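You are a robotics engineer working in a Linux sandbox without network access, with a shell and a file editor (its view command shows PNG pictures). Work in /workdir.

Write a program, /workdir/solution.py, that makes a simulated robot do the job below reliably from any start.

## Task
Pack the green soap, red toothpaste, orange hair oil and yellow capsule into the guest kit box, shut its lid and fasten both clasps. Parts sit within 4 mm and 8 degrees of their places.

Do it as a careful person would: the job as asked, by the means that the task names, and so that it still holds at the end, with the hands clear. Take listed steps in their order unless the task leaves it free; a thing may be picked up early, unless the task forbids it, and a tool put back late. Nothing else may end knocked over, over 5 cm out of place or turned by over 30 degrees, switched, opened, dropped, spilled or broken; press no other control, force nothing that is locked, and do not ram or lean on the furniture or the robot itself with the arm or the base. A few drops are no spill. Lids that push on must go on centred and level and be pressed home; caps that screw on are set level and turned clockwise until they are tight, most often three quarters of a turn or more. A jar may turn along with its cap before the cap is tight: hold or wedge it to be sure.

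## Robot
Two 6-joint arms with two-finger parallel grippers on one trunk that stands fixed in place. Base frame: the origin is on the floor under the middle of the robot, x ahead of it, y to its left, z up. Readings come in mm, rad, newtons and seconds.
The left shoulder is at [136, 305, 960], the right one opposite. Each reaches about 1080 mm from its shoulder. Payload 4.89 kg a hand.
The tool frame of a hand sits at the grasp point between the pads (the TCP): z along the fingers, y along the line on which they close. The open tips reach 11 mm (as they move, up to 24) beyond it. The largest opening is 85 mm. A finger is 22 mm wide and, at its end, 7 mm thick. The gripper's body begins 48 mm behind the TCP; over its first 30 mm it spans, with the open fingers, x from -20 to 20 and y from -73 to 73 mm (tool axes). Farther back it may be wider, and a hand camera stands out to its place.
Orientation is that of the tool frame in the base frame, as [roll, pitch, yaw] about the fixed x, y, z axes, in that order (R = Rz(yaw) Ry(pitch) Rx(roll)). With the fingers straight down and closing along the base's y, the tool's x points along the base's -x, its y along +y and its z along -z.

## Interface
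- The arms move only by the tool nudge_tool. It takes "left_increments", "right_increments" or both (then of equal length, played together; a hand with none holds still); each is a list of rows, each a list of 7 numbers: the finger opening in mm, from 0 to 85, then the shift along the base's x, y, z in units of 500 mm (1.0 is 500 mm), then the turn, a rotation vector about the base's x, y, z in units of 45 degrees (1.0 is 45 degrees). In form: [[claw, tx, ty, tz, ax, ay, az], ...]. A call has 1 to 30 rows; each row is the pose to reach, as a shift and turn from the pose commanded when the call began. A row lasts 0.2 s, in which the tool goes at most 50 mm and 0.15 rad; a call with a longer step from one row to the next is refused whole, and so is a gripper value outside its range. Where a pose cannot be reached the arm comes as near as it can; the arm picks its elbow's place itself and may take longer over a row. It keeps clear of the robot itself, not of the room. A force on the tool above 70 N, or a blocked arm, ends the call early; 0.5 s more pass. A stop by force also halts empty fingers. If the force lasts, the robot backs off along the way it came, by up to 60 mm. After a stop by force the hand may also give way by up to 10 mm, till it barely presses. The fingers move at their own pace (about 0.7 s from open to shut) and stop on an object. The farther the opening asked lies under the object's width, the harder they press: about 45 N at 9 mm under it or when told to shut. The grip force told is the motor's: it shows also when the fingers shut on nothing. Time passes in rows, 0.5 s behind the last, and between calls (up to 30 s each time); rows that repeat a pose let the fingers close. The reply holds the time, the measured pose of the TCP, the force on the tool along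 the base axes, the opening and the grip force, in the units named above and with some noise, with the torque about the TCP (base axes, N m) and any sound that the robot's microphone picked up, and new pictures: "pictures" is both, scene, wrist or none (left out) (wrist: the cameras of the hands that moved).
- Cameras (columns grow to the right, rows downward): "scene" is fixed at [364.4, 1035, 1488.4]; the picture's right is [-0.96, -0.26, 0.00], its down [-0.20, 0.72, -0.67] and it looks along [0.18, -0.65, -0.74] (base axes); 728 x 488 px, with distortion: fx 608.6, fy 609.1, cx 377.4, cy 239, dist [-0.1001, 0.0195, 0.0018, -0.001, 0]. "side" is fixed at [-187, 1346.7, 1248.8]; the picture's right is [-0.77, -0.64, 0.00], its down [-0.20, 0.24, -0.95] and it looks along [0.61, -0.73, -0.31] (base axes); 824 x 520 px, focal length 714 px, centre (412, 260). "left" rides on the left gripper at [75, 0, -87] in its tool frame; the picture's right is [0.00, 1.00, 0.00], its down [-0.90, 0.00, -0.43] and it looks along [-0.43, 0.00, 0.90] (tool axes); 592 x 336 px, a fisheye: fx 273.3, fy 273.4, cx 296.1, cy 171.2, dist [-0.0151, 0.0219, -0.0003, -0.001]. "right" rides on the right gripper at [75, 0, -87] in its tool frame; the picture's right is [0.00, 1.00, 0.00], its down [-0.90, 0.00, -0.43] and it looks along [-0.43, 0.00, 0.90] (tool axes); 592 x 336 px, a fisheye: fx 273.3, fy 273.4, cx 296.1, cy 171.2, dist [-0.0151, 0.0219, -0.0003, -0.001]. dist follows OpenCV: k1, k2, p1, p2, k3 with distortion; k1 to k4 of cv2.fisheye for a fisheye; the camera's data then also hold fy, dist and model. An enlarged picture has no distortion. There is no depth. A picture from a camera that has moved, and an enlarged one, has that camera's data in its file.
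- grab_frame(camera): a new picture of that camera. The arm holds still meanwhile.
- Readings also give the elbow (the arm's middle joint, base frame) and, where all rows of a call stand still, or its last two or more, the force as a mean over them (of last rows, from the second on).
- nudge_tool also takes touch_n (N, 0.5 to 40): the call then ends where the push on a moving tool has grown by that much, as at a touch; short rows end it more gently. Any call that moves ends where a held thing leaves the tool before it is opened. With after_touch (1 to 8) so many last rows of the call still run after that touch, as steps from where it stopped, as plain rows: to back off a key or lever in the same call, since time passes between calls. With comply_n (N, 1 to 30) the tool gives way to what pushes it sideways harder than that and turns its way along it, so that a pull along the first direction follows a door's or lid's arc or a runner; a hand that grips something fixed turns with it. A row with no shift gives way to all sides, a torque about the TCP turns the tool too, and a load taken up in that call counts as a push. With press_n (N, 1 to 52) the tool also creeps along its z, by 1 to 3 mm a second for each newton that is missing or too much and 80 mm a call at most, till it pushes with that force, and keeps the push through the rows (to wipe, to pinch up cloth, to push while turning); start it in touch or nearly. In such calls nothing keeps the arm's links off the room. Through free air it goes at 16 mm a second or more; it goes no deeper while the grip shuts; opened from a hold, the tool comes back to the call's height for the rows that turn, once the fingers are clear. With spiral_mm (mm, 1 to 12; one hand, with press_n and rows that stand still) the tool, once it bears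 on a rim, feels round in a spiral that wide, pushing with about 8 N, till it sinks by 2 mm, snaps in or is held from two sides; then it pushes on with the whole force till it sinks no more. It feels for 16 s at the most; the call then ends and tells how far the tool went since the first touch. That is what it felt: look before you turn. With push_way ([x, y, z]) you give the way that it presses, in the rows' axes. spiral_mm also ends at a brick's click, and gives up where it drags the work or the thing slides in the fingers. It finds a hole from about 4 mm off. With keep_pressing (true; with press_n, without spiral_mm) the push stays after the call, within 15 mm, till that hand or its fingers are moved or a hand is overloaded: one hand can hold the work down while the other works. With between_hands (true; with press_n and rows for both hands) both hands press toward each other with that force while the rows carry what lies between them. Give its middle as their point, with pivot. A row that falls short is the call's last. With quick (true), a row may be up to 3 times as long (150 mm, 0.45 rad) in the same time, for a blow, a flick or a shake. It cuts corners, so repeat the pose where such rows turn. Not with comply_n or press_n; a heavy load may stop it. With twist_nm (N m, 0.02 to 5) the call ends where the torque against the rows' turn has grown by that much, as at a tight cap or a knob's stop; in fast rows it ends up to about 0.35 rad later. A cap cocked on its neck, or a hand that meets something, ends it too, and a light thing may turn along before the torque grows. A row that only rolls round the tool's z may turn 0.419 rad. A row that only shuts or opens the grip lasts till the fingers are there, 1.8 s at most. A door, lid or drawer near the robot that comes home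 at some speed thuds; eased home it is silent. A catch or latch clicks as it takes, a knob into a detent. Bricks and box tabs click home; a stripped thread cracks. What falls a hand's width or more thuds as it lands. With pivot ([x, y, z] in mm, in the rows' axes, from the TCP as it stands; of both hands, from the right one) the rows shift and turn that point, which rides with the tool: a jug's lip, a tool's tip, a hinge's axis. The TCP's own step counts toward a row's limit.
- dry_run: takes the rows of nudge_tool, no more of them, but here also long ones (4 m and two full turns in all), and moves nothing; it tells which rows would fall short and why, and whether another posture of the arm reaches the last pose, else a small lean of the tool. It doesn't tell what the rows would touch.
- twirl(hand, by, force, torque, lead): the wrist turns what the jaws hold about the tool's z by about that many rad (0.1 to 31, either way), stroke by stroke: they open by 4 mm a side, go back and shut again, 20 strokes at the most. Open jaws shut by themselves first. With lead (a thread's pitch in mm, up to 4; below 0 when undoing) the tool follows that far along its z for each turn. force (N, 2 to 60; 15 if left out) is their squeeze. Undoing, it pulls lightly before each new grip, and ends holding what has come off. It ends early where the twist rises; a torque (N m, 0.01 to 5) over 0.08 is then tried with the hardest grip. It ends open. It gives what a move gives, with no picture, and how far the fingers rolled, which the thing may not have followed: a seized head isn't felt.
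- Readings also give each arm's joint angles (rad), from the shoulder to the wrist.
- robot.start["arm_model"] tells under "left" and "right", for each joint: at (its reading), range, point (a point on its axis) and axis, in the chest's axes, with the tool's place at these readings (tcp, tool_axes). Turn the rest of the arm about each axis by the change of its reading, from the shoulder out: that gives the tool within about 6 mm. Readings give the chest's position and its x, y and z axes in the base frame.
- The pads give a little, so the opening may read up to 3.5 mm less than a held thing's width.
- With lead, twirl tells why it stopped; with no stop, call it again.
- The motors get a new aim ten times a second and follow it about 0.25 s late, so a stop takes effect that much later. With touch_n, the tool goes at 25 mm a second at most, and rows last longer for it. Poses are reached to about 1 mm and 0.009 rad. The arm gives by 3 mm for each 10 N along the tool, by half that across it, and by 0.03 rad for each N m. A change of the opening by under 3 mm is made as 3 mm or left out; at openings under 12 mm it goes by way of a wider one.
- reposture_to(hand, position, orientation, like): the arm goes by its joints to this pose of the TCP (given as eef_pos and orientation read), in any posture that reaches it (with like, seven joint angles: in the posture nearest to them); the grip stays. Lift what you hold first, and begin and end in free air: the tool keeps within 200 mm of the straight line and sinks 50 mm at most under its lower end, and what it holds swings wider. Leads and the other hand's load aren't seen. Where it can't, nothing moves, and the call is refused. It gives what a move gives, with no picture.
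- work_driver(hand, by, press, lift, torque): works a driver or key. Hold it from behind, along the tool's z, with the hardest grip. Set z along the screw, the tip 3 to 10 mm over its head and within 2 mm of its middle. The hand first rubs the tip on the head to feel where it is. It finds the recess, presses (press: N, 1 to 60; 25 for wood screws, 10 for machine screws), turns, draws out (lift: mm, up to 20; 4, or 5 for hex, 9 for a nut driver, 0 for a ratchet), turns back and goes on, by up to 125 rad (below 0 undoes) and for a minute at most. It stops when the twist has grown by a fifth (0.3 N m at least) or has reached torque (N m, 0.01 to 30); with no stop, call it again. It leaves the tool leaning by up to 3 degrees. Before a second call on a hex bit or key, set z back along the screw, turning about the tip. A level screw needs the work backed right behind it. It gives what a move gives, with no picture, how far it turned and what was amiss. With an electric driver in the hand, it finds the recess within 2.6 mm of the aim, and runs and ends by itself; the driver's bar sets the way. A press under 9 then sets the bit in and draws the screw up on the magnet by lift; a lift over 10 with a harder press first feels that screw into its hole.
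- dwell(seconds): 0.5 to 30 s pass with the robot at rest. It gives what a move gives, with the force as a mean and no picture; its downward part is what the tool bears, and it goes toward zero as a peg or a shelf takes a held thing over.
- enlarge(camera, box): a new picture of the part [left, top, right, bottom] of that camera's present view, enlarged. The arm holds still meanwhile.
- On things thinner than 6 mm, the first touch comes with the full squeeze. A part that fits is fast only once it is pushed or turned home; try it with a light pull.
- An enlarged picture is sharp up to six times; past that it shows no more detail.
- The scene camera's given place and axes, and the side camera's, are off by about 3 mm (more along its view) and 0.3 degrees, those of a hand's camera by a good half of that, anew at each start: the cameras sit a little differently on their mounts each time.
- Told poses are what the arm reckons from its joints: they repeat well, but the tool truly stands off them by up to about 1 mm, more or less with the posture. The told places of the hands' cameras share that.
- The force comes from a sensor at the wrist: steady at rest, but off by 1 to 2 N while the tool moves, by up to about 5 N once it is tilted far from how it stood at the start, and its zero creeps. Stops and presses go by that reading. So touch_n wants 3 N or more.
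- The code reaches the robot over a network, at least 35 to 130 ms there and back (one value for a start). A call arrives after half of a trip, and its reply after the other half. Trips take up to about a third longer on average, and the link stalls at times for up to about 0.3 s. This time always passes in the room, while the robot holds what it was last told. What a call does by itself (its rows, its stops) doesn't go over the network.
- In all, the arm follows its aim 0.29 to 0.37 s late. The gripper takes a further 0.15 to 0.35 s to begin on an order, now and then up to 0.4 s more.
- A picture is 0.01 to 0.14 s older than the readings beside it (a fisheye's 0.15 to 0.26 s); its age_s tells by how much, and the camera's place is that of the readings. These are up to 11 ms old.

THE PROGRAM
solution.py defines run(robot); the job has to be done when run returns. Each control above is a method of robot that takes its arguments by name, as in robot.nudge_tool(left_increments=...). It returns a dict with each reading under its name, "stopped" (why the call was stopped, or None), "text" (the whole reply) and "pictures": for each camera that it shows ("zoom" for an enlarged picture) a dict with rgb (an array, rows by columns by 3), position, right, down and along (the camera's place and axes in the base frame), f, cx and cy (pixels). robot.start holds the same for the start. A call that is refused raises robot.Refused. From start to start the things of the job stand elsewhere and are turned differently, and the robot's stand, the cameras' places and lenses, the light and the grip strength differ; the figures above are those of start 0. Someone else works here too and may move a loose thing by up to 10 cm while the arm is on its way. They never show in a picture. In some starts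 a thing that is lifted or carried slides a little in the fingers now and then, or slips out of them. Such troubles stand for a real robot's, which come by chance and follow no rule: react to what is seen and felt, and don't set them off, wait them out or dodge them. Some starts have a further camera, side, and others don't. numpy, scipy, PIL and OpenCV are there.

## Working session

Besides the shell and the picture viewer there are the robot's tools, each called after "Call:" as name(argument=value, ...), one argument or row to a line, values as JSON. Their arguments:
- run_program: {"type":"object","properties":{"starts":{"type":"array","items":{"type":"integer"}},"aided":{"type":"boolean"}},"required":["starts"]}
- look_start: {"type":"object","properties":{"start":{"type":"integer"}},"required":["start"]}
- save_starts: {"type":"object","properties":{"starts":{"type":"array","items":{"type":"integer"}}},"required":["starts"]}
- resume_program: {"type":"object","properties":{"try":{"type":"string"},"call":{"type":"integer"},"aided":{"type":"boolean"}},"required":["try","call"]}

Start 0 reads:
time: 0.0
left_eef_pos: [416.9, 494.6, 1032.5]
left_orientation: [3.14, 0.0, -3.142]
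left_ft_force: [0.0, 0.0, 0.0]
left_moment: [0.0, 0.0, 0.0]
left_width: 85.3
left_finger_force: 0.1
left_joint angles: [-0.583, -0.346, 0.0, 2.135, 1.791, 1.571, -0.581]
left_elbow: [-56.0, 335.0, 1359.8]
right_eef_pos: [559.6, 35.4, 994.3]
right_orientation: [3.142, 0.002, -3.14]
right_ft_force: [0.0, 0.0, 0.0]
right_moment: [0.0, 0.0, 0.0]
right_width: 85.3
right_finger_force: 0.0
right_joint angles: [0.539, 0.45, 0.0, 1.395, 1.847, 1.571, 0.538]
right_elbow: [214.9, -319.0, 1343.0]
chest position: [-0.2, -0.1, 960.0]
chest axes: [[1.0, 0.0, 0.0], [0.0, 1.0, 0.0], [0.0, 0.0, 1.0]]
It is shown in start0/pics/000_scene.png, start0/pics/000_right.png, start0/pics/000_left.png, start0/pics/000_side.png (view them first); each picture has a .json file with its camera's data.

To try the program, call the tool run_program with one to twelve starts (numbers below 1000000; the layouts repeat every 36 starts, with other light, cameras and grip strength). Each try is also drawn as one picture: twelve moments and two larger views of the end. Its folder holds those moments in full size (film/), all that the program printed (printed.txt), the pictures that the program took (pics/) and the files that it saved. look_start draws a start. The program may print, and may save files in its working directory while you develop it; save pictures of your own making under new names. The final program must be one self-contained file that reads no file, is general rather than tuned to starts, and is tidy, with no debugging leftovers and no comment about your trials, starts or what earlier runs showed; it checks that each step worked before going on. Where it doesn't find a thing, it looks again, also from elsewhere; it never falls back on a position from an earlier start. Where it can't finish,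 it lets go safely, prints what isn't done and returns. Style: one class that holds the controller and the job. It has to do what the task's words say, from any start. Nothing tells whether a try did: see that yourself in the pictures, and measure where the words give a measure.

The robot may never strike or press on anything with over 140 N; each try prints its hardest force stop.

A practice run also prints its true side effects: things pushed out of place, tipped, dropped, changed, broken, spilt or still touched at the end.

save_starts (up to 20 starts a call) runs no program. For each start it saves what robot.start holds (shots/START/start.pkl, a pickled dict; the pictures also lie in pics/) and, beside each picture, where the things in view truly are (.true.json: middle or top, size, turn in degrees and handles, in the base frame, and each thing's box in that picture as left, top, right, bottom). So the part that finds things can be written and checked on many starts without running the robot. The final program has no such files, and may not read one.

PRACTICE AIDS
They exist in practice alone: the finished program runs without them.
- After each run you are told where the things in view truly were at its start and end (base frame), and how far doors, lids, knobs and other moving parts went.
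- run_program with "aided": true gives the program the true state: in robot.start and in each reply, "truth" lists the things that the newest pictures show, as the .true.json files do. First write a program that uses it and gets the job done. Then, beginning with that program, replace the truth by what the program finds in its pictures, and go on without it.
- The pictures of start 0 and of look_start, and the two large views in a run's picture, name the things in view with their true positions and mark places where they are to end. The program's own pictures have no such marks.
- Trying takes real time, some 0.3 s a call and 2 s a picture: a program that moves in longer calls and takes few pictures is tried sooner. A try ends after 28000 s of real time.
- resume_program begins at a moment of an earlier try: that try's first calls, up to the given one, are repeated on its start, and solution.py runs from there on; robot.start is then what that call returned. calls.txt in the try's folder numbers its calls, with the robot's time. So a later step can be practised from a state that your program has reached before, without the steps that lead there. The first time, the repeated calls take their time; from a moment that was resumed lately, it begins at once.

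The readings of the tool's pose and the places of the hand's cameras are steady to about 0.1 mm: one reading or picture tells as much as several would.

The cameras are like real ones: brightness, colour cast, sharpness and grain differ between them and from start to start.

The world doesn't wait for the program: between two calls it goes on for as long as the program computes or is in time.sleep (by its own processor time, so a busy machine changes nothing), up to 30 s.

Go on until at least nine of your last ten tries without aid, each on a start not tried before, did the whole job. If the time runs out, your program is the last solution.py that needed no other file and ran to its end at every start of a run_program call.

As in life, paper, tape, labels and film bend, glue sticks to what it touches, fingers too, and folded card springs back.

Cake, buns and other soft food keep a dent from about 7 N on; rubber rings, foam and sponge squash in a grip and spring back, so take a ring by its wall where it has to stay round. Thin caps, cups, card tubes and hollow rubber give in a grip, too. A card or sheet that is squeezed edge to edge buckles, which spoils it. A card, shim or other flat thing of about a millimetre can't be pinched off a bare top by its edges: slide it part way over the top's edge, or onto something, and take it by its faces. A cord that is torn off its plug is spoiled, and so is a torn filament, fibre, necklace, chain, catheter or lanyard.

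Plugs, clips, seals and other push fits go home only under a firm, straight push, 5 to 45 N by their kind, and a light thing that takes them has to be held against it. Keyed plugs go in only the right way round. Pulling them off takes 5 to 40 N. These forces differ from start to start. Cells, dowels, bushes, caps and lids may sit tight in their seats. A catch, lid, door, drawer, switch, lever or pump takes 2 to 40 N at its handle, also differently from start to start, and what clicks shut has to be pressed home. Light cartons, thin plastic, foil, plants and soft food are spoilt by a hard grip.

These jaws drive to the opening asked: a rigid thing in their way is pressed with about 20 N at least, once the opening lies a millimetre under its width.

```bash
cd /workdir; ls -laR . | head -50; cat start0/pics/*.json; nproc; python3 -c "import cv2,scipy,numpy;print(cv2.__version__,scipy.__version__,numpy.__version__)"
```

```text
.:
total 16
drwxr-xr-x  4 agent agent 4096 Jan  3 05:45 .
drwxr-xr-x 22 root  root  4096 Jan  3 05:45 ..
drwxr-xr-x  2 agent agent 4096 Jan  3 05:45 pics
drwxr-xr-x  3 agent agent 4096 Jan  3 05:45 start0

./pics:
total 8
drwxr-xr-x 2 agent agent 4096 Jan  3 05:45 .
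drwxr-xr-x 4 agent agent 4096 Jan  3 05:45 ..

./start0:
total 12
drwxr-xr-x 3 agent agent 4096 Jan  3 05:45 .
drwxr-xr-x 4 agent agent 4096 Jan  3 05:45 ..
drwxr-xr-x 2 agent agent 4096 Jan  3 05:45 pics

./start0/pics:
total 1728
drwxr-xr-x 2 agent agent   4096 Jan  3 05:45 .
drwxr-xr-x 3 agent agent   4096 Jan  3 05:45 ..
-rw-r--r-- 1 agent agent    269 Jan  1  1970 000_left.json
-rw-r--r-- 1 agent agent 252216 Jan  1  1970 000_left.png
-rw-r--r-- 1 agent agent    266 Jan  1  1970 000_right.json
-rw-r--r-- 1 agent agent 292774 Jan  1  1970 000_right.png
-rw-r--r-- 1 agent agent    276 Jan  1  1970 000_scene.json
-rw-r--r-- 1 agent agent 513062 Jan  1  1970 000_scene.png
-rw-r--r-- 1 agent agent    199 Jan  1  1970 000_side.json
-rw-r--r-- 1 agent agent 679207 Jan  1  1970 000_side.png
{"position": [340.6, 493.7, 1119.8], "right": [-0.0002, 1.0, 0.0021], "down": [0.9019, -0.0008, 0.4318], "along": [0.4318, 0.0019, -0.9019], "f": 273.3, "cx": 296.1, "cy": 171.2, "fy": 273.4, "dist": [-0.0151, 0.0219, -0.0003, -0.001], "model": "fisheye", "age_s": 0.2}{"position": [483.6, 35.2, 1081.9], "right": [-0.0018, 1.0, 0.0014], "down": [0.9015, 0.001, 0.4328], "along": [0.4328, 0.0021, -0.9015], "f": 273.3, "cx": 296.1, "cy": 171.2, "fy": 273.4, "dist": [-0.0151, 0.0219, -0.0003, -0.001], "model": "fisheye", "age_s": 0.2}{"position": [364.4, 1035.0, 1488.4], "right": [-0.9648, -0.2631, 0.0], "down": [-0.1951, 0.7154, -0.6709], "along": [0.1765, -0.6472, -0.7416], "f": 608.6, "cx": 377.4, "cy": 239.0, "fy": 609.1, "dist": [-0.1001, 0.0195, 0.0018, -0.001, 0], "model": "radial", "age_s": 0.048}{"position": [-187.0, 1346.7, 1248.8], "right": [-0.7664, -0.6423, 0.0], "down": [-0.1988, 0.2372, -0.9509], "along": [0.6108, -0.7288, -0.3096], "f": 714.3, "cx": 412.0, "cy": 260.0, "age_s":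 0.035}2
4.12.0 1.16.1 2.3.5
```

View /workdir/start0/pics/000_scene.png

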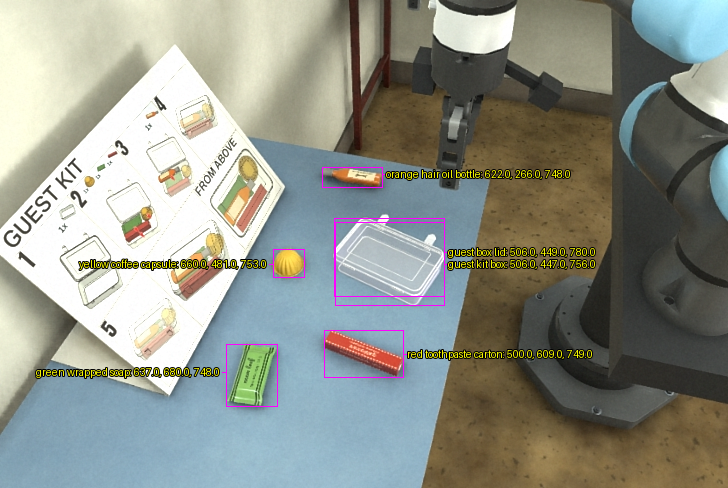

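View /workdir/start0/pics/000_right.png

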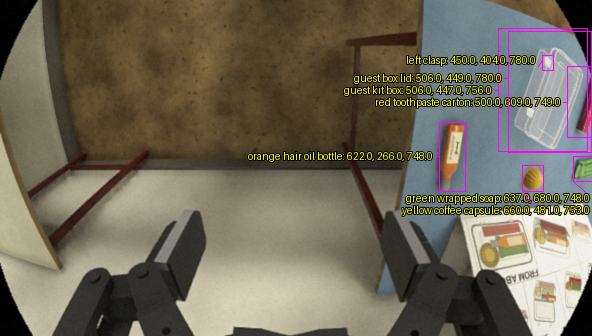

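View /workdir/start0/pics/000_left.png

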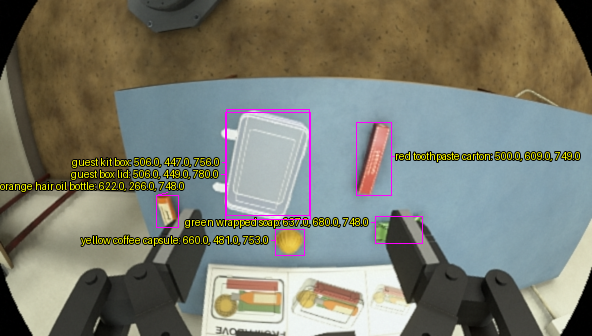

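View /workdir/start0/pics/000_side.png

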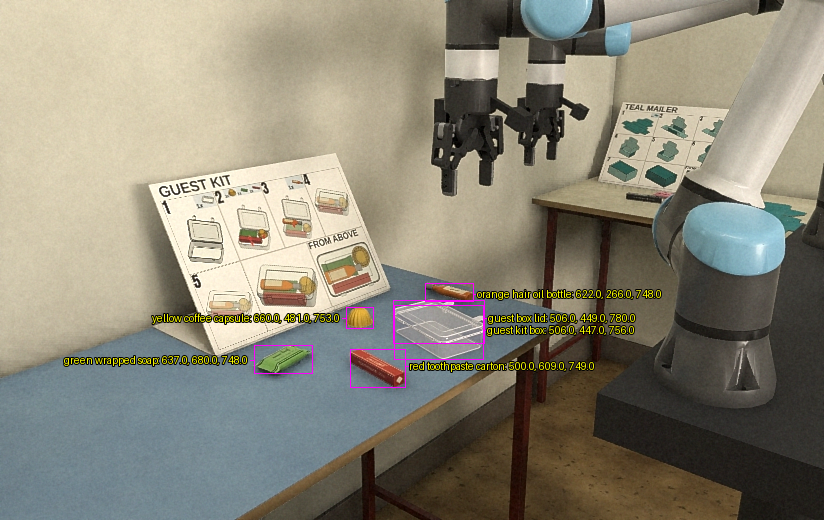

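Call:
save_starts(
  starts=[0,1,2,3,4,5,6,7,8,9,10,11,12,13,14,15,16,17],
)

```text
shots/0: start.pkl, pics/000_scene.true.json, pics/000_right.true.json, pics/000_left.true.json, pics/000_side.true.json
shots/1: start.pkl, pics/000_scene.true.json, pics/000_right.true.json, pics/000_left.true.json, pics/000_side.true.json
shots/2: start.pkl, pics/000_scene.true.json, pics/000_right.true.json, pics/000_left.true.json, pics/000_side.true.json
shots/3: start.pkl, pics/000_scene.true.json, pics/000_right.true.json, pics/000_left.true.json, pics/000_side.true.json
shots/4: start.pkl, pics/000_scene.true.json, pics/000_right.true.json, pics/000_left.true.json, pics/000_side.true.json
shots/5: start.pkl, pics/000_scene.true.json, pics/000_right.true.json, pics/000_left.true.json, pics/000_side.true.json
shots/6: start.pkl, pics/000_scene.true.json, pics/000_right.true.json, pics/000_left.true.json, pics/000_side.true.json
shots/7: start.pkl, pics/000_scene.true.json, pics/000_right.true.json, pics/000_left.true.json, pics/000_side.true.json
shots/8: start.pkl, pics/000_scene.true.json, pics/000_right.true.json, pics/000_left.true.json, pics/000_side.true.json
shots/9: start.pkl, pics/000_scene.true.json, pics/000_right.true.json, pics/000_left.true.json, pics/000_side.true.json
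shots/10: start.pkl, pics/000_scene.true.json, pics/000_right.true.json, pics/000_left.true.json, pics/000_side.true.json
shots/11: start.pkl, pics/000_scene.true.json, pics/000_right.true.json, pics/000_left.true.json, pics/000_side.true.json
shots/12: start.pkl, pics/000_scene.true.json, pics/000_right.true.json, pics/000_left.true.json, pics/000_side.true.json
shots/13: start.pkl, pics/000_scene.true.json, pics/000_right.true.json, pics/000_left.true.json, pics/000_side.true.json
shots/14: start.pkl, pics/000_scene.true.json, pics/000_right.true.json, pics/000_left.true.json, pics/000_side.true.json
shots/15: start.pkl, pics/000_scene.true.json, pics/000_right.true.json, pics/000_left.true.json, pics/000_side.true.json
shots/16: start.pkl, pics/000_scene.true.json, pics/000_right.true.json, pics/000_left.true.json, pics/000_side.true.json
shots/17: start.pkl, pics/000_scene.true.json, pics/000_right.true.json, pics/000_left.true.json, pics/000_side.true.json
```

Call:
look_start(
  start=1,
)

```text
time: 0.0
left_eef_pos: [598.6, 273.0, 1053.8]
left_orientation: [-3.142, 0.0, 3.141]
left_ft_force: [0.0, 0.0, 0.0]
left_moment: [0.0, 0.0, 0.0]
left_width: 85.1
left_finger_force: 0.0
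left_joint angles: [0.024, 0.141, 0.0, 1.648, 1.789, 1.571, 0.024]
left_elbow: [119.0, 412.1, 1381.1]
right_eef_pos: [652.7, -245.2, 1071.4]
right_orientation: [3.142, 0.0, -3.14]
right_ft_force: [0.0, 0.0, 0.0]
right_moment: [0.0, 0.0, 0.0]
right_width: 85.1
right_finger_force: 0.1
right_joint angles: [0.068, 0.274, 0.0, 1.44, 1.714, 1.571, 0.068]
right_elbow: [174.9, -405.0, 1369.0]
chest position: [-0.1, 0.1, 960.1]
chest axes: [[1.0, 0.0004, 0.0], [-0.0004, 1.0, 0.0], [0.0, 0.0, 1.0]]
pictures: runs/002_start1/pics/000_scene.png, runs/002_start1/pics/000_right.png, runs/002_start1/pics/000_left.png, runs/002_start1/pics/000_side.png
```

Call:
save_starts(
  starts=[18,19,20,21,22,23,24,25,26,27,28,29,30,31,32,33,34,35],
)

```text
shots/18: start.pkl, pics/000_scene.true.json, pics/000_right.true.json, pics/000_left.true.json, pics/000_side.true.json
shots/19: start.pkl, pics/000_scene.true.json, pics/000_right.true.json, pics/000_left.true.json, pics/000_side.true.json
shots/20: start.pkl, pics/000_scene.true.json, pics/000_right.true.json, pics/000_left.true.json, pics/000_side.true.json
shots/21: start.pkl, pics/000_scene.true.json, pics/000_right.true.json, pics/000_left.true.json, pics/000_side.true.json
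shots/22: start.pkl, pics/000_scene.true.json, pics/000_right.true.json, pics/000_left.true.json, pics/000_side.true.json
shots/23: start.pkl, pics/000_scene.true.json, pics/000_right.true.json, pics/000_left.true.json, pics/000_side.true.json
shots/24: start.pkl, pics/000_scene.true.json, pics/000_right.true.json, pics/000_left.true.json, pics/000_side.true.json
shots/25: start.pkl, pics/000_scene.true.json, pics/000_right.true.json, pics/000_left.true.json, pics/000_side.true.json
shots/26: start.pkl, pics/000_scene.true.json, pics/000_right.true.json, pics/000_left.true.json, pics/000_side.true.json
shots/27: start.pkl, pics/000_scene.true.json, pics/000_right.true.json, pics/000_left.true.json, pics/000_side.true.json
shots/28: start.pkl, pics/000_scene.true.json, pics/000_right.true.json, pics/000_left.true.json, pics/000_side.true.json
shots/29: start.pkl, pics/000_scene.true.json, pics/000_right.true.json, pics/000_left.true.json, pics/000_side.true.json
shots/30: start.pkl, pics/000_scene.true.json, pics/000_right.true.json, pics/000_left.true.json, pics/000_side.true.json
shots/31: start.pkl, pics/000_scene.true.json, pics/000_right.true.json, pics/000_left.true.json, pics/000_side.true.json
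shots/32: start.pkl, pics/000_scene.true.json, pics/000_right.true.json, pics/000_left.true.json, pics/000_side.true.json
shots/33: start.pkl, pics/000_scene.true.json, pics/000_right.true.json, pics/000_left.true.json, pics/000_side.true.json
shots/34: start.pkl, pics/000_scene.true.json, pics/000_right.true.json, pics/000_left.true.json, pics/000_side.true.json
shots/35: start.pkl, pics/000_scene.true.json, pics/000_right.true.json, pics/000_left.true.json, pics/000_side.true.json
```

```bash
cd /workdir; cat shots/0/pics/000_scene.true.json; echo; cat shots/0/pics/000_right.true.json; echo; python3 -c "
import pickle
d=pickle.load(open('shots/0/start.pkl','rb'))
for k,v in d.items():
    if k=='pictures':
        for c,p in v.items(): print(c,{a:(b if a!='rgb' else b.shape) for a,b in p.items()})
    else: print(k,repr(v))
"; ls shots/*/pics | head -40
```

```text
{"time_s": 0.0, "things": [{"name": "guest kit box", "centre": [506.0, 447.0, 756.0], "size": [147.0, 94.0, 32.0], "yaw": -15.0, "tilt": 0, "foot_top_z": [740.0, 771.0], "box": [335, 222, 444, 305]}, {"name": "red toothpaste carton", "centre": [500.0, 609.0, 749.0], "size": [110.0, 21.0, 19.0], "yaw": -9.0, "tilt": 0, "foot_top_z": [740.0, 759.0], "box": [324, 330, 403, 377]}, {"name": "green wrapped soap", "centre": [637.0, 680.0, 748.0], "size": [88.0, 45.0, 16.0], "yaw": -82.0, "tilt": 0, "foot_top_z": [740.0, 756.0], "box": [226, 344, 277, 406]}, {"name": "yellow coffee capsule", "centre": [660.0, 481.0, 753.0], "size": [50.0, 50.0, 27.0], "yaw": -38.0, "tilt": 0, "foot_top_z": [740.0, 767.0], "box": [273, 249, 304, 277]}, {"name": "orange hair oil bottle", "centre": [622.0, 266.0, 748.0], "size": [105.0, 27.0, 17.0], "yaw": 3.0, "tilt": 0, "foot_top_z": [740.0, 757.0], "box": [322, 167, 382, 187]}, {"name":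 "left clasp", "centre": [450.0, 404.0, 780.0], "handles": [[448.0, 397.0, 781.0]], "moves": "turns", "axis": [-0.96, 0.26, 0.0], "pivot": [453.0, 414.0, 777.0], "now": 95.0, "shut_open": [0.0, 95.0]}, {"name": "guest box lid", "centre": [506.0, 449.0, 780.0], "handles": [[494.0, 404.0, 776.0]], "moves": "turns", "axis": [-0.96, 0.26, 0.0], "pivot": [518.0, 494.0, 772.0], "now": -0.0, "shut_open": [0.0, 170.0], "box": [334, 218, 444, 296]}]}
{"time_s": 0.0, "things": [{"name": "guest kit box", "centre": [506.0, 447.0, 756.0], "size": [147.0, 94.0, 32.0], "yaw": -15.0, "tilt": 0, "foot_top_z": [740.0, 771.0], "box": [498, 28, 587, 151]}, {"name": "red toothpaste carton", "centre": [500.0, 609.0, 749.0], "size": [110.0, 21.0, 19.0], "yaw": -9.0, "tilt": 0, "foot_top_z": [740.0, 759.0], "box": [567, 66, 609, 137]}, {"name": "green wrapped soap", "centre": [637.0, 680.0, 748.0], "size": [88.0, 45.0, 16.0], "yaw": -82.0, "tilt": 0, "foot_top_z": [740.0, 756.0], "box": [573, 156, 597, 181]}, {"name": "yellow coffee capsule", "centre": [660.0, 481.0, 753.0], "size": [50.0, 50.0, 27.0], "yaw": -38.0, "tilt": 0, "foot_top_z": [740.0, 767.0], "box": [522, 165, 543, 191]}, {"name": "orange hair oil bottle", "centre": [622.0, 266.0, 748.0], "size": [105.0, 27.0, 17.0], "yaw": 3.0, "tilt": 0, "foot_top_z": [740.0, 757.0], "box": [439, 122, 465, 191]}, {"name": "left clasp", "centre": [450.0, 404.0, 780.0], "handles": [[448.0, 397.0, 781.0]], "moves": "turns", "axis": [-0.96, 0.26, 0.0], "pivot": [453.0, 414.0, 777.0], "now": 95.0, "shut_open": [0.0, 95.0], "box": [542, 55, 553, 70]}, {"name": "guest box lid", "centre": [506.0, 449.0, 780.0], "handles": [[494.0, 404.0, 776.0]], "moves": "turns", "axis": [-0.96, 0.26, 0.0], "pivot": [518.0, 494.0, 772.0], "now": -0.0, "shut_open": [0.0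, 170.0], "box": [508, 31, 591, 152]}]}
stopped None
text 'time: 0.0\nleft_eef_pos: [416.9, 494.6, 1032.5]\nleft_orientation: [3.14, 0.0, -3.142]\nleft_ft_force: [0.0, 0.0, 0.0]\nleft_moment: [0.0, 0.0, 0.0]\nleft_width: 85.3\nleft_finger_force: 0.1\nleft_joint angles: [-0.583, -0.346, 0.0, 2.135, 1.791, 1.571, -0.581]\nleft_elbow: [-56.0, 335.0, 1359.8]\nright_eef_pos: [559.6, 35.4, 994.3]\nright_orientation: [3.142, 0.002, -3.14]\nright_ft_force: [0.0, 0.0, 0.0]\nright_moment: [0.0, 0.0, 0.0]\nright_width: 85.3\nright_finger_force: 0.0\nright_joint angles: [0.539, 0.45, 0.0, 1.395, 1.847, 1.571, 0.538]\nright_elbow: [214.9, -319.0, 1343.0]\nchest position: [-0.2, -0.1, 960.0]\nchest axes: [[1.0, 0.0, 0.0], [0.0, 1.0, 0.0], [0.0, 0.0, 1.0]]'
time 0.0
left_eef_pos [416.9, 494.6, 1032.5]
left_orientation [3.14, 0.0, -3.142]
left_ft_force [0.0, 0.0, 0.0]
left_moment [0.0, 0.0, 0.0]
left_width 85.3
left_finger_force 0.1
left_joint angles [-0.583, -0.346, 0.0, 2.135, 1.791, 1.571, -0.581]
left_elbow [-56.0, 335.0, 1359.8]
right_eef_pos [559.6, 35.4, 994.3]
right_orientation [3.142, 0.002, -3.14]
right_ft_force [0.0, 0.0, 0.0]
right_moment [0.0, 0.0, 0.0]
right_width 85.3
right_finger_force 0.0
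right_joint angles [0.539, 0.45, 0.0, 1.395, 1.847, 1.571, 0.538]
right_elbow [214.9, -319.0, 1343.0]
chest position [-0.2, -0.1, 960.0]
chest axes [[1.0, 0.0, 0.0], [0.0, 1.0, 0.0], [0.0, 0.0, 1.0]]
scene {'position': array([ 364.4, 1035. , 1488.4]), 'right': array([-0.9648, -0.2631,  0.    ]), 'down': array([-0.1951,  0.7154, -0.6709]), 'along': array([ 0.1765, -0.6472, -0.7416]), 'f': 608.6, 'cx': 377.4, 'cy': 239.0, 'fy': 609.1, 'dist': array([-0.1001,  0.0195,  0.0018, -0.001 ,  0.    ]), 'model': 'radial', 'age_s': 0.048, 'rgb': (488, 728, 3)}
right {'position': array([ 483.6,   35.2, 1081.9]), 'right': array([-0.0018,  1.    ,  0.0014]), 'down': array([0.9015, 0.001 , 0.4328]), 'along': array([ 0.4328,  0.0021, -0.9015]), 'f': 273.3, 'cx': 296.1, 'cy': 171.2, 'fy': 273.4, 'dist': array([-0.0151,  0.0219, -0.0003, -0.001 ]), 'model': 'fisheye', 'age_s': 0.2, 'rgb': (336, 592, 3)}
left {'position': array([ 340.6,  493.7, 1119.8]), 'right': array([-2.0e-04,  1.0e+00,  2.1e-03]), 'down': array([ 9.019e-01, -8.000e-04,  4.318e-01]), 'along': array([ 0.4318,  0.0019, -0.9019]), 'f': 273.3, 'cx': 296.1, 'cy': 171.2, 'fy': 273.4, 'dist': array([-0.0151,  0.0219, -0.0003, -0.001 ]), 'model': 'fisheye', 'age_s': 0.2, 'rgb': (336, 592, 3)}
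side {'position': array([-187. , 1346.7, 1248.8]), 'right': array([-0.7664, -0.6423,  0.    ]), 'down': array([-0.1988,  0.2372, -0.9509]), 'along': array([ 0.6108, -0.7288, -0.3096]), 'f': 714.3, 'cx': 412.0, 'cy': 260.0, 'age_s': 0.035, 'rgb': (520, 824, 3)}
arm_model {'left': {'at': [-0.58207, -0.34488, 0.0, 2.13506, 1.79071, 1.57149, -0.58189], 'range': [[-2.96706, 2.96706], [-1.65806, 1.95477], [0.0, 0.0], [0.03491, 2.86234], [-1.15192, 4.76475], [-2.96706, 2.96706], [-3.05433, 3.05433]], 'point': [[60.0, 420.0, 0.0], [135.9, 304.7, 0.0], [135.9, 304.7, 0.0], [-56.2, 335.1, 400.0], [263.4, 545.5, 314.7], [333.2, 439.4, 314.7], [416.8, 494.5, 214.8]], 'axis': [[0.0, 0.0, -1.0], [-0.5498, 0.8353, 0.0], [0.0, 0.0, 0.0], [-0.5498, 0.8353, 0.0], [0.5498, -0.8353, 0.0], [0.8353, 0.5498, 0.0006], [-0.0001, -0.001, 1.0]], 'slides': [False, False, False, False, False, False, False], 'tcp': [416.8, 494.6, 72.7], 'tool_axes': [[-1.0, -0.0003, -0.0001], [-0.0003, 1.0, 0.001], [0.0001, 0.001, -1.0]]}, 'right': {'at': [0.53983, 0.45064, 0.0, 1.39504, 1.84673, 1.57115, 0.53809], 'range': [[-2.96706, 2.96706], [-1.65806, 1.95477], [0.0, 0.0], [0.03491, 2.86234], [-1.15192, 4.76475], [-2.96706, 2.96706], [-3.05433, 3.05433]], 'point': [[60.0, -420.0, 0.0], [-10.9, -301.6, 0.0], [-10.9, -301.6, 0.0], [215.2, -318.9, 382.6], [538.8, -124.9, 276.2], [473.5, -16.0, 276.2], [559.4, 35.4, 176.3]], 'axis': [[0.0, 0.0, 1.0], [-0.514, 0.8578, 0.0], [0.0, 0.0, 0.0], [-0.514, 0.8578, 0.0], [0.514, -0.8578, 0.0], [-0.8578, -0.514, -0.0012], [0.0012, 0.0003, -1.0]], 'slides': [False, False, False, False, False, False, False], 'tcp': [559.6, 35.5, 34.3], 'tool_axes': [[-1.0, -0.0017, -0.0012], [-0.0017, 1.0, 0.0003], [0.0012, 0.0003, -1.0]]}}
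shots/0/pics:
000_left.json
000_left.png
000_left.true.json
000_right.json
000_right.png
000_right.true.json
000_scene.json
000_scene.png
000_scene.true.json
000_side.json
000_side.png
000_side.true.json

shots/1/pics:
000_left.json
000_left.png
000_left.true.json
000_right.json
000_right.png
000_right.true.json
000_scene.json
000_scene.png
000_scene.true.json
000_side.json
000_side.png
000_side.true.json

shots/10/pics:
000_left.json
000_left.png
000_left.true.json
000_right.json
000_right.png
000_right.true.json
000_scene.json
000_scene.png
000_scene.true.json
000_side.json
000_side.png
```

```bash
cd /workdir; mkdir -p dev; cat > dev/list.py <<'E'
import json,glob,pickle,numpy as np
from PIL import Image
def truth(s):
    T={}
    for f in glob.glob(f'/workdir/shots/{s}/pics/*.true.json'):
        for t in json.load(open(f))['things']: T[t['name']]=t
    return T
if __name__=='__main__':
  for s in range(36):
    T=truth(s); d=pickle.load(open(f'shots/{s}/start.pkl','rb'))
    print('==',s,d['left_eef_pos'],d['right_eef_pos'],d['chest position'],{c:p['rgb'].shape[:2] for c,p in d['pictures'].items()},d['pictures']['scene']['position'],d['pictures']['left']['f'])
    for n,t in sorted(T.items()):
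        print('   ',n,{k:v for k,v in t.items() if k not in('name','box','moves','tilt')})
E
python3 dev/list.py > dev/list.txt; head -110 dev/list.txt | cut -c1-220
python3 - <<'E'
from PIL import Image
for k in range(3):
    M=Image.new('RGB',(4*500,3*335))
    for i in range(12):
        M.paste(Image.open(f'/workdir/shots/{k*12+i}/pics/000_scene.png').resize((500,335)),(i%4*500,i//4*335))
    M.save(f'/workdir/dev/m{k}.png')
E
```

```text
== 0 [416.9, 494.6, 1032.5] [559.6, 35.4, 994.3] [-0.2, -0.1, 960.0] {'scene': (488, 728), 'right': (336, 592), 'left': (336, 592), 'side': (520, 824)} [ 364.4 1035.  1488.4] 273.3
    green wrapped soap {'centre': [637.0, 680.0, 748.0], 'size': [88.0, 45.0, 16.0], 'yaw': -82.0, 'foot_top_z': [740.0, 756.0]}
    guest box lid {'centre': [506.0, 449.0, 780.0], 'handles': [[494.0, 404.0, 776.0]], 'axis': [-0.96, 0.26, 0.0], 'pivot': [518.0, 494.0, 772.0], 'now': -0.0, 'shut_open': [0.0, 170.0]}
    guest kit box {'centre': [506.0, 447.0, 756.0], 'size': [147.0, 94.0, 32.0], 'yaw': -15.0, 'foot_top_z': [740.0, 771.0]}
    left clasp {'centre': [450.0, 404.0, 780.0], 'handles': [[448.0, 397.0, 781.0]], 'axis': [-0.96, 0.26, 0.0], 'pivot': [453.0, 414.0, 777.0], 'now': 95.0, 'shut_open': [0.0, 95.0]}
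    orange hair oil bottle {'centre': [622.0, 266.0, 748.0], 'size': [105.0, 27.0, 17.0], 'yaw': 3.0, 'foot_top_z': [740.0, 757.0]}
    red toothpaste carton {'centre': [500.0, 609.0, 749.0], 'size': [110.0, 21.0, 19.0], 'yaw': -9.0, 'foot_top_z': [740.0, 759.0]}
    yellow coffee capsule {'centre': [660.0, 481.0, 753.0], 'size': [50.0, 50.0, 27.0], 'yaw': -38.0, 'foot_top_z': [740.0, 767.0]}
== 1 [598.6, 273.0, 1053.8] [652.7, -245.2, 1071.4] [-0.1, 0.1, 960.1] {'scene': (488, 728), 'right': (336, 592), 'left': (336, 592), 'side': (520, 824)} [ 895.7  784.7 1403.8] 273.3
    green wrapped soap {'centre': [795.0, 287.0, 748.0], 'size': [88.0, 45.0, 16.0], 'yaw': 24.0, 'foot_top_z': [740.0, 756.0]}
    guest box lid {'centre': [723.0, 34.0, 780.0], 'handles': [[768.0, 47.0, 776.0]], 'axis': [0.28, -0.96, 0.0], 'pivot': [677.0, 21.0, 772.0], 'now': -0.0, 'shut_open': [0.0, 170.0]}
    guest kit box {'centre': [724.0, 35.0, 756.0], 'size': [147.0, 94.0, 32.0], 'yaw': 106.0, 'foot_top_z': [740.0, 771.0]}
    leaflet {'centre': [931.0, -84.0, 873.0], 'size': [420.0, 193.0, 265.0], 'yaw': -138.0, 'foot_top_z': [740.0, 1005.0]}
    orange hair oil bottle {'centre': [603.0, -17.0, 748.0], 'size': [105.0, 27.0, 17.0], 'yaw': -61.0, 'foot_top_z': [740.0, 757.0]}
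    red toothpaste carton {'centre': [745.0, 191.0, 749.0], 'size': [110.0, 21.0, 19.0], 'yaw': 160.0, 'foot_top_z': [740.0, 759.0]}
    yellow coffee capsule {'centre': [598.0, -132.0, 753.0], 'size': [50.0, 50.0, 27.0], 'yaw': 72.0, 'foot_top_z': [740.0, 767.0]}
== 2 [648.6, 431.1, 1002.9] [549.6, -110.3, 983.9] [0.0, -0.0, 960.0] {'scene': (488, 728), 'right': (336, 592), 'left': (336, 592), 'side': (520, 824)} [-181.  -166.3 1658.7] 273.3
    green wrapped soap {'centre': [873.0, 154.0, 748.0], 'size': [88.0, 45.0, 16.0], 'yaw': 47.0, 'foot_top_z': [740.0, 756.0]}
    guest box lid {'centre': [682.0, 123.0, 780.0], 'handles': [[702.0, 80.0, 776.0]], 'axis': [-0.91, -0.42, 0.0], 'pivot': [662.0, 166.0, 772.0], 'now': -0.0, 'shut_open': [0.0, 170.0]}
    guest kit box {'centre': [682.0, 122.0, 756.0], 'size': [147.0, 94.0, 32.0], 'yaw': 25.0, 'foot_top_z': [740.0, 771.0]}
    leaflet {'centre': [939.0, -71.0, 873.0], 'size': [420.0, 193.0, 265.0], 'yaw': -135.0, 'foot_top_z': [740.0, 1005.0]}
    orange hair oil bottle {'centre': [517.0, 24.0, 748.0], 'size': [105.0, 27.0, 17.0], 'yaw': -19.0, 'foot_top_z': [740.0, 757.0]}
    red toothpaste carton {'centre': [791.0, 248.0, 749.0], 'size': [110.0, 21.0, 19.0], 'yaw': -112.0, 'foot_top_z': [740.0, 759.0]}
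    yellow coffee capsule {'centre': [554.0, -78.0, 753.0], 'size': [50.0, 50.0, 27.0], 'yaw': 50.0, 'foot_top_z': [740.0, 767.0]}
== 3 [603.5, 353.7, 1070.6] [597.3, -141.7, 1060.9] [0.0, 0.0, 960.0] {'scene': (488, 728), 'right': (336, 592), 'left': (336, 592), 'side': (520, 824)} [ 117.     3.9 1553.4] 273.3
    green wrapped soap {'centre': [939.0, 193.0, 748.0], 'size': [88.0, 45.0, 16.0], 'yaw': -15.0, 'foot_top_z': [740.0, 756.0]}
    guest box lid {'centre': [626.0, 100.0, 780.0], 'handles': [[601.0, 61.0, 776.0]], 'axis': [-0.84, 0.54, 0.0], 'pivot': [652.0, 140.0, 772.0], 'now': -0.0, 'shut_open': [0.0, 170.0]}
    guest kit box {'centre': [626.0, 99.0, 756.0], 'size': [147.0, 94.0, 32.0], 'yaw': -33.0, 'foot_top_z': [740.0, 771.0]}
    leaflet {'centre': [889.0, -132.0, 873.0], 'size': [420.0, 193.0, 265.0], 'yaw': -135.0, 'foot_top_z': [740.0, 1005.0]}
    orange hair oil bottle {'centre': [554.0, -128.0, 748.0], 'size': [105.0, 27.0, 17.0], 'yaw': 149.0, 'foot_top_z': [740.0, 757.0]}
    red toothpaste carton {'centre': [773.0, 254.0, 749.0], 'size': [110.0, 21.0, 19.0], 'yaw': -99.0, 'foot_top_z': [740.0, 759.0]}
    yellow coffee capsule {'centre': [807.0, 9.0, 753.0], 'size': [50.0, 50.0, 27.0], 'yaw': 3.0, 'foot_top_z': [740.0, 767.0]}
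== 4 [542.4, 295.5, 1001.7] [672.9, -212.0, 1040.7] [-0.1, -0.1, 959.9] {'scene': (488, 728), 'right': (336, 592), 'left': (336, 592), 'side': (520, 824)} [ 834.1  678.2 1415.2] 273.3
    green wrapped soap {'centre': [729.0, 56.0, 748.0], 'size': [88.0, 45.0, 16.0], 'yaw': -102.0, 'foot_top_z': [740.0, 756.0]}
    guest box lid {'centre': [511.0, -22.0, 780.0], 'handles': [[531.0, -65.0, 776.0]], 'axis': [-0.9, -0.44, 0.0], 'pivot': [490.0, 20.0, 772.0], 'now': -0.0, 'shut_open': [0.0, 170.0]}
    guest kit box {'centre': [511.0, -24.0, 756.0], 'size': [147.0, 94.0, 32.0], 'yaw': 26.0, 'foot_top_z': [740.0, 771.0]}
    leaflet {'centre': [883.0, -73.0, 873.0], 'size': [420.0, 193.0, 265.0], 'yaw': -134.0, 'foot_top_z': [740.0, 1005.0]}
    left clasp {'centre': [499.0, -93.0, 780.0], 'handles': [[501.0, -99.0, 781.0]], 'axis': [-0.9, -0.44, 0.0], 'pivot': [494.0, -84.0, 777.0], 'now': 95.0, 'shut_open': [0.0, 95.0]}
    orange hair oil bottle {'centre': [598.0, 177.0, 748.0], 'size': [105.0, 27.0, 17.0], 'yaw': -77.0, 'foot_top_z': [740.0, 757.0]}
    red toothpaste carton {'centre': [809.0, 210.0, 749.0], 'size': [110.0, 21.0, 19.0], 'yaw': 50.0, 'foot_top_z': [740.0, 759.0]}
    yellow coffee capsule {'centre': [659.0, -70.0, 753.0], 'size': [50.0, 50.0, 27.0], 'yaw': 91.0, 'foot_top_z': [740.0, 767.0]}
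== 5 [637.8, 313.7, 1030.9] [607.4, -208.0, 1067.9] [-0.1, 0.0, 959.9] {'scene': (488, 728), 'right': (336, 592), 'left': (336, 592), 'side': (520, 824)} [ 936.   992.4 1654.9] 273.3
    green wrapped soap {'centre': [734.0, -13.0, 748.0], 'size': [88.0, 45.0, 16.0], 'yaw': -123.0, 'foot_top_z': [740.0, 756.0]}
    guest box lid {'centre': [672.0, 129.0, 780.0], 'handles': [[693.0, 171.0, 776.0]], 'axis': [0.89, -0.45, 0.0], 'pivot': [650.0, 87.0, 772.0], 'now': -0.0, 'shut_open': [0.0, 170.0]}
    guest kit box {'centre': [673.0, 130.0, 756.0], 'size': [147.0, 94.0, 32.0], 'yaw': 153.0, 'foot_top_z': [740.0, 771.0]}
    leaflet {'centre': [858.0, -162.0, 873.0], 'size': [420.0, 193.0, 265.0], 'yaw': -132.0, 'foot_top_z': [740.0, 1005.0]}
    orange hair oil bottle {'centre': [612.0, -70.0, 748.0], 'size': [105.0, 27.0, 17.0], 'yaw': 142.0, 'foot_top_z': [740.0, 757.0]}
    red toothpaste carton {'centre': [946.0, 142.0, 749.0], 'size': [110.0, 21.0, 19.0], 'yaw': -47.0, 'foot_top_z': [740.0, 759.0]}
    yellow coffee capsule {'centre': [561.0, -177.0, 753.0], 'size': [50.0, 50.0, 27.0], 'yaw': 113.0, 'foot_top_z': [740.0, 767.0]}
== 6 [468.5, -76.6, 1043.7] [401.2, -547.8, 1024.4] [0.0, -0.0, 960.0] {'scene': (488, 728), 'right': (336, 592), 'left': (336, 592), 'side': (520, 824)} [1076.3 -200.8 1541.3] 273.3
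    green wrapped soap {'centre': [580.0, -508.0, 748.0], 'size': [88.0, 45.0, 16.0], 'yaw': 116.0, 'foot_top_z': [740.0, 756.0]}
    guest box lid {'centre': [344.0, -440.0, 780.0], 'handles': [[300.0, -457.0, 776.0]], 'axis': [-0.36, 0.93, 0.0], 'pivot': [388.0, -423.0, 772.0], 'now': -0.0, 'shut_open': [0.0, 170.0]}
    guest kit box {'centre': [342.0, -441.0, 756.0], 'size': [147.0, 94.0, 32.0], 'yaw': -69.0, 'foot_top_z': [740.0, 771.0]}
    leaflet {'centre': [555.0, -771.0, 873.0], 'size': [420.0, 193.0, 265.0], 'yaw': 179.0, 'foot_top_z': [740.0, 1005.0]}
    orange hair oil bottle {'centre': [452.0, -551.0, 748.0], 'size': [105.0, 27.0, 17.0], 'yaw': 78.0, 'foot_top_z': [740.0, 757.0]}
    red toothpaste carton {'centre': [771.0, -541.0, 749.0], 'size': [110.0, 21.0, 19.0], 'yaw': -34.0, 'foot_top_z': [740.0, 759.0]}
    right clasp {'centre': [305.0, -500.0, 780.0], 'handles': [[299.0, -503.0, 781.0]], 'axis': [-0.36, 0.93, 0.0], 'pivot': [314.0, -497.0, 777.0], 'now': 95.0, 'shut_open': [0.0, 95.0]}
    yellow coffee capsule {'centre': [482.0, -380.0, 753.0], 'size': [50.0, 50.0, 27.0], 'yaw': -34.0, 'foot_top_z': [740.0, 767.0]}
== 7 [560.6, -3.9, 1073.2] [416.0, -589.3, 1029.3] [0.2, 0.1, 960.0] {'scene': (488, 728), 'right': (336, 592), 'left': (336, 592), 'side': (520, 824)} [1122.8  185.3 1873.8] 273.3
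    green wrapped soap {'centre': [793.0, -508.0, 748.0], 'size': [88.0, 45.0, 16.0], 'yaw': -177.0, 'foot_top_z': [740.0, 756.0]}
    guest box lid {'centre': [502.0, -548.0, 780.0], 'handles': [[510.0, -594.0, 776.0]], 'axis': [-0.98, -0.18, 0.0], 'pivot': [494.0, -502.0, 772.0], 'now': -0.0, 'shut_open': [0.0, 170.0]}
    guest kit box {'centre': [502.0, -550.0, 756.0], 'size': [147.0, 94.0, 32.0], 'yaw': 10.0, 'foot_top_z': [740.0, 771.0]}
    leaflet {'centre': [482.0, -760.0, 873.0], 'size': [420.0, 193.0, 265.0], 'yaw': 180.0, 'foot_top_z': [740.0, 1005.0]}
    left clasp {'centre': [471.0, -613.0, 780.0], 'handles': [[472.0, -619.0, 781.0]], 'axis': [-0.98, -0.18, 0.0], 'pivot': [469.0, -603.0, 777.0], 'now': 95.0, 'shut_open': [0.0, 95.0]}
    orange hair oil bottle {'centre': [326.0, -503.0, 748.0], 'size': [105.0, 27.0, 17.0], 'yaw': 136.0, 'foot_top_z': [740.0, 757.0]}
    red toothpaste carton {'centre': [676.0, -433.0, 749.0], 'size': [110.0, 21.0, 19.0], 'yaw': 102.0, 'foot_top_z': [740.0, 759.0]}
    yellow coffee capsule {'centre': [453.0, -391.0, 753.0], 'size': [50.0, 50.0, 27.0], 'yaw': 53.0, 'foot_top_z': [740.0, 767.0]}
== 8 [659.1, 369.2, 1069.2] [531.5, -179.8, 1059.0] [-0.0, 0.1, 960.0] {'scene': (488, 728), 'right': (336, 592), 'left': (336, 592), 'side': (520, 824)} [ 231.5 -137.7 1592.4] 273.3
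    green wrapped soap {'centre': [915.0, 176.0, 748.0], 'size': [88.0, 45.0, 16.0], 'yaw': 47.0, 'foot_top_z': [740.0, 756.0]}
    guest box lid {'centre': [733.0, 129.0, 780.0], 'handles': [[705.0, 167.0, 776.0]], 'axis': [0.81, 0.58, 0.0], 'pivot': [760.0, 90.0, 772.0], 'now': -0.0, 'shut_open': [0.0, 170.0]}
    guest kit box {'centre': [732.0, 130.0, 756.0], 'size': [147.0, 94.0, 32.0], 'yaw': -144.0, 'foot_top_z': [740.0, 771.0]}
    leaflet {'centre': [871.0, -144.0, 873.0], 'size': [420.0, 193.0, 265.0], 'yaw': -132.0, 'foot_top_z': [740.0, 1005.0]}
    orange hair oil bottle {'centre': [623.0, -20.0, 748.0], 'size': [105.0, 27.0, 17.0], 'yaw': 177.0, 'foot_top_z': [740.0, 757.0]}
    red toothpaste carton {'centre': [797.0, 284.0, 749.0], 'size': [110.0, 21.0, 19.0], 'yaw': -137.0, 'foot_top_z': [740.0, 759.0]}
    yellow coffee capsule {'centre': [595.0, -167.0, 753.0], 'size': [50.0, 50.0, 27.0], 'yaw': 169.0, 'foot_top_z': [740.0, 767.0]}
== 9 [667.6, 344.5, 983.5] [655.6, -106.3, 1002.0] [-0.1, -0.0, 960.1] {'scene': (488, 728), 'right': (336, 592), 'left': (336, 592), 'side': (520, 824)} [  64.6  146.7 1440.7] 273.3
    green wrapped soap {'centre': [800.0, 48.0, 748.0], 'size': [88.0, 45.0, 16.0], 'yaw': -141.0, 'foot_top_z': [740.0, 756.0]}
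    guest box lid {'centre': [738.0, 219.0, 780.0], 'handles': [[749.0, 173.0, 776.0]], 'axis': [-0.97, -0.22, 0.0], 'pivot': [728.0, 265.0, 772.0], 'now': -0.0, 'shut_open': [0.0, 170.0]}
    guest kit box {'centre': [739.0, 218.0, 756.0], 'size': [147.0, 94.0, 32.0], 'yaw': 13.0, 'foot_top_z': [740.0, 771.0]}
    leaflet {'centre': [947.0, -84.0, 873.0], 'size': [420.0, 193.0, 265.0], 'yaw': -135.0, 'foot_top_z': [740.0, 1005.0]}
    orange hair oil bottle {'centre': [512.0, 33.0, 748.0], 'size': [105.0, 27.0, 17.0], 'yaw': 12.0, 'foot_top_z': [740.0, 757.0]}
    red toothpaste carton {'centre': [925.0, 186.0, 749.0], 'size': [110.0, 21.0, 19.0], 'yaw': -111.0, 'foot_top_z': [740.0, 759.0]}
    yellow coffee capsule {'centre': [719.0, -2.0, 753.0], 'size': [50.0, 50.0, 27.0], 'yaw': -141.0, 'foot_top_z': [740.0, 767.0]}
== 10 [661.8, 350.6, 1041.2] [557.9, -254.7, 1015.9] [-0.1, 0.1, 960.1] {'scene': (488, 728), 'right': (336, 592), 'left': (336, 592), 'side': (520, 824)} [ 117.4   49.6 1565.9] 273.3
    green wrapped soap {'centre': [822.0, 88.0, 748.0], 'size': [88.0, 45.0, 16.0], 'yaw': 5.0, 'foot_top_z': [740.0, 756.0]}
    guest box lid {'centre': [675.0, -9.0, 780.0], 'handles': [[653.0, -50.0, 776.0]], 'axis': [-0.88, 0.48, 0.0], 'pivot': [698.0, 32.0, 772.0], 'now': -0.0, 'shut_open': [0.0, 170.0]}
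    guest kit box {'centre': [674.0, -11.0, 756.0], 'size': [147.0, 94.0, 32.0], 'yaw': -29.0, 'foot_top_z': [740.0, 771.0]}
    leaflet {'centre': [807.0, -182.0, 873.0], 'size': [420.0, 193.0, 265.0], 'yaw': -134.0, 'foot_top_z': [740.0, 1005.0]}
    orange hair oil bottle {'centre': [479.0, -63.0, 748.0], 'size': [105.0, 27.0, 17.0], 'yaw': 130.0, 'foot_top_z': [740.0, 757.0]}
    red toothpaste carton {'centre': [736.0, 200.0, 749.0], 'size': [110.0, 21.0, 19.0], 'yaw': 85.0, 'foot_top_z': [740.0, 759.0]}
    yellow coffee capsule {'centre': [616.0, -112.0, 753.0], 'size': [50.0, 50.0, 27.0], 'yaw': -34.0, 'foot_top_z': [740.0, 767.0]}
== 11 [559.5, -30.9, 1076.7] [406.7, -583.7, 1060.2] [0.1, -0.0, 960.0] {'scene': (488, 728), 'right': (336, 592), 'left': (336, 592), 'side': (520, 824)} [  38.3  142.5 1866.3] 273.3
    green wrapped soap {'centre': [771.0, -402.0, 748.0], 'size': [88.0, 45.0, 16.0], 'yaw': -17.0, 'foot_top_z': [740.0, 756.0]}
    guest box lid {'centre': [620.0, -602.0, 780.0], 'handles': [[620.0, -555.0, 776.0]], 'axis': [1.0, 0.01, 0.0], 'pivot': [620.0, -649.0, 772.0], 'now': -0.0, 'shut_open': [0.0, 170.0]}
    guest kit box {'centre': [620.0, -600.0, 756.0], 'size': [147.0, 94.0, 32.0], 'yaw': -179.0, 'foot_top_z': [740.0, 771.0]}
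    leaflet {'centre': [583.0, -779.0, 873.0], 'size': [420.0, 193.0, 265.0], 'yaw': 179.0, 'foot_top_z': [740.0, 1005.0]}
    orange hair oil bottle {'centre': [372.0, -595.0, 748.0], 'size': [105.0, 27.0, 17.0], 'yaw': 15.0, 'foot_top_z': [740.0, 757.0]}
    red toothpaste carton {'centre': [608.0, -413.0, 749.0], 'size': [110.0, 21.0, 19.0], 'yaw': 55.0, 'foot_top_z': [740.0, 759.0]}
    yellow coffee capsule {'centre': [358.0, -410.0, 753.0], 'size': [50.0, 50.0, 27.0], 'yaw': 120.0, 'foot_top_z': [740.0, 767.0]}
== 12 [553.2, 217.7, 1007.1] [641.6, -299.8, 987.4] [-0.0, -0.1, 960.1] {'scene': (488, 728), 'right': (336, 592), 'left': (336, 592), 'side': (520, 824)} [ 876.   811.9 1347.1] 273.3
    green wrapped soap {'centre': [949.0, 142.0, 748.0], 'size': [88.0, 45.0, 16.0], 'yaw': -110.0, 'foot_top_z': [740.0, 756.0]}
    guest box lid {'centre': [698.0, 89.0, 780.0], 'handles': [[651.0, 87.0, 776.0]], 'axis': [-0.04, 1.0, 0.0], 'pivot': [745.0, 91.0, 772.0], 'now': -0.0, 'shut_open': [0.0, 170.0]}
    guest kit box {'centre': [696.0, 89.0, 756.0], 'size': [147.0, 94.0, 32.0], 'yaw': -88.0, 'foot_top_z': [740.0, 771.0]}
    leaflet {'centre': [876.0, -154.0, 873.0], 'size': [420.0, 193.0, 265.0], 'yaw': -135.0, 'foot_top_z': [740.0, 1005.0]}
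    left clasp {'centre': [638.0, 128.0, 780.0], 'handles': [[631.0, 128.0, 781.0]], 'axis': [-0.04, 1.0, 0.0], 'pivot': [648.0, 129.0, 777.0], 'now': 95.0, 'shut_open': [0.0, 95.0]}
    orange hair oil bottle {'centre': [593.0, -195.0, 748.0], 'size': [105.0, 27.0, 17.0], 'yaw': 155.0, 'foot_top_z': [740.0, 757.0]}
    red toothpaste carton {'centre': [821.0, 23.0, 749.0], 'size': [110.0, 21.0, 19.0], 'yaw': -153.0, 'foot_top_z': [740.0, 759.0]}
    yellow coffee capsule {'centre': [482.0, -24.0, 753.0], 'size': [50.0, 50.0, 27.0], 'yaw': -6.0, 'foot_top_z': [740.0, 767.0]}
== 13 [594.3, 376.1, 1088.3] [535.8, -164.6, 997.7] [-0.1, 0.0, 959.9] {'scene': (488, 728), 'right': (336, 592), 'left': (336, 592), 'side': (520, 824)} [ -59.3  163.9 1338. ] 273.3
    green wrapped soap {'centre': [900.0, 235.0, 748.0], 'size': [88.0, 45.0, 16.0], 'yaw': 2.0, 'foot_top_z': [740.0, 756.0]}
```

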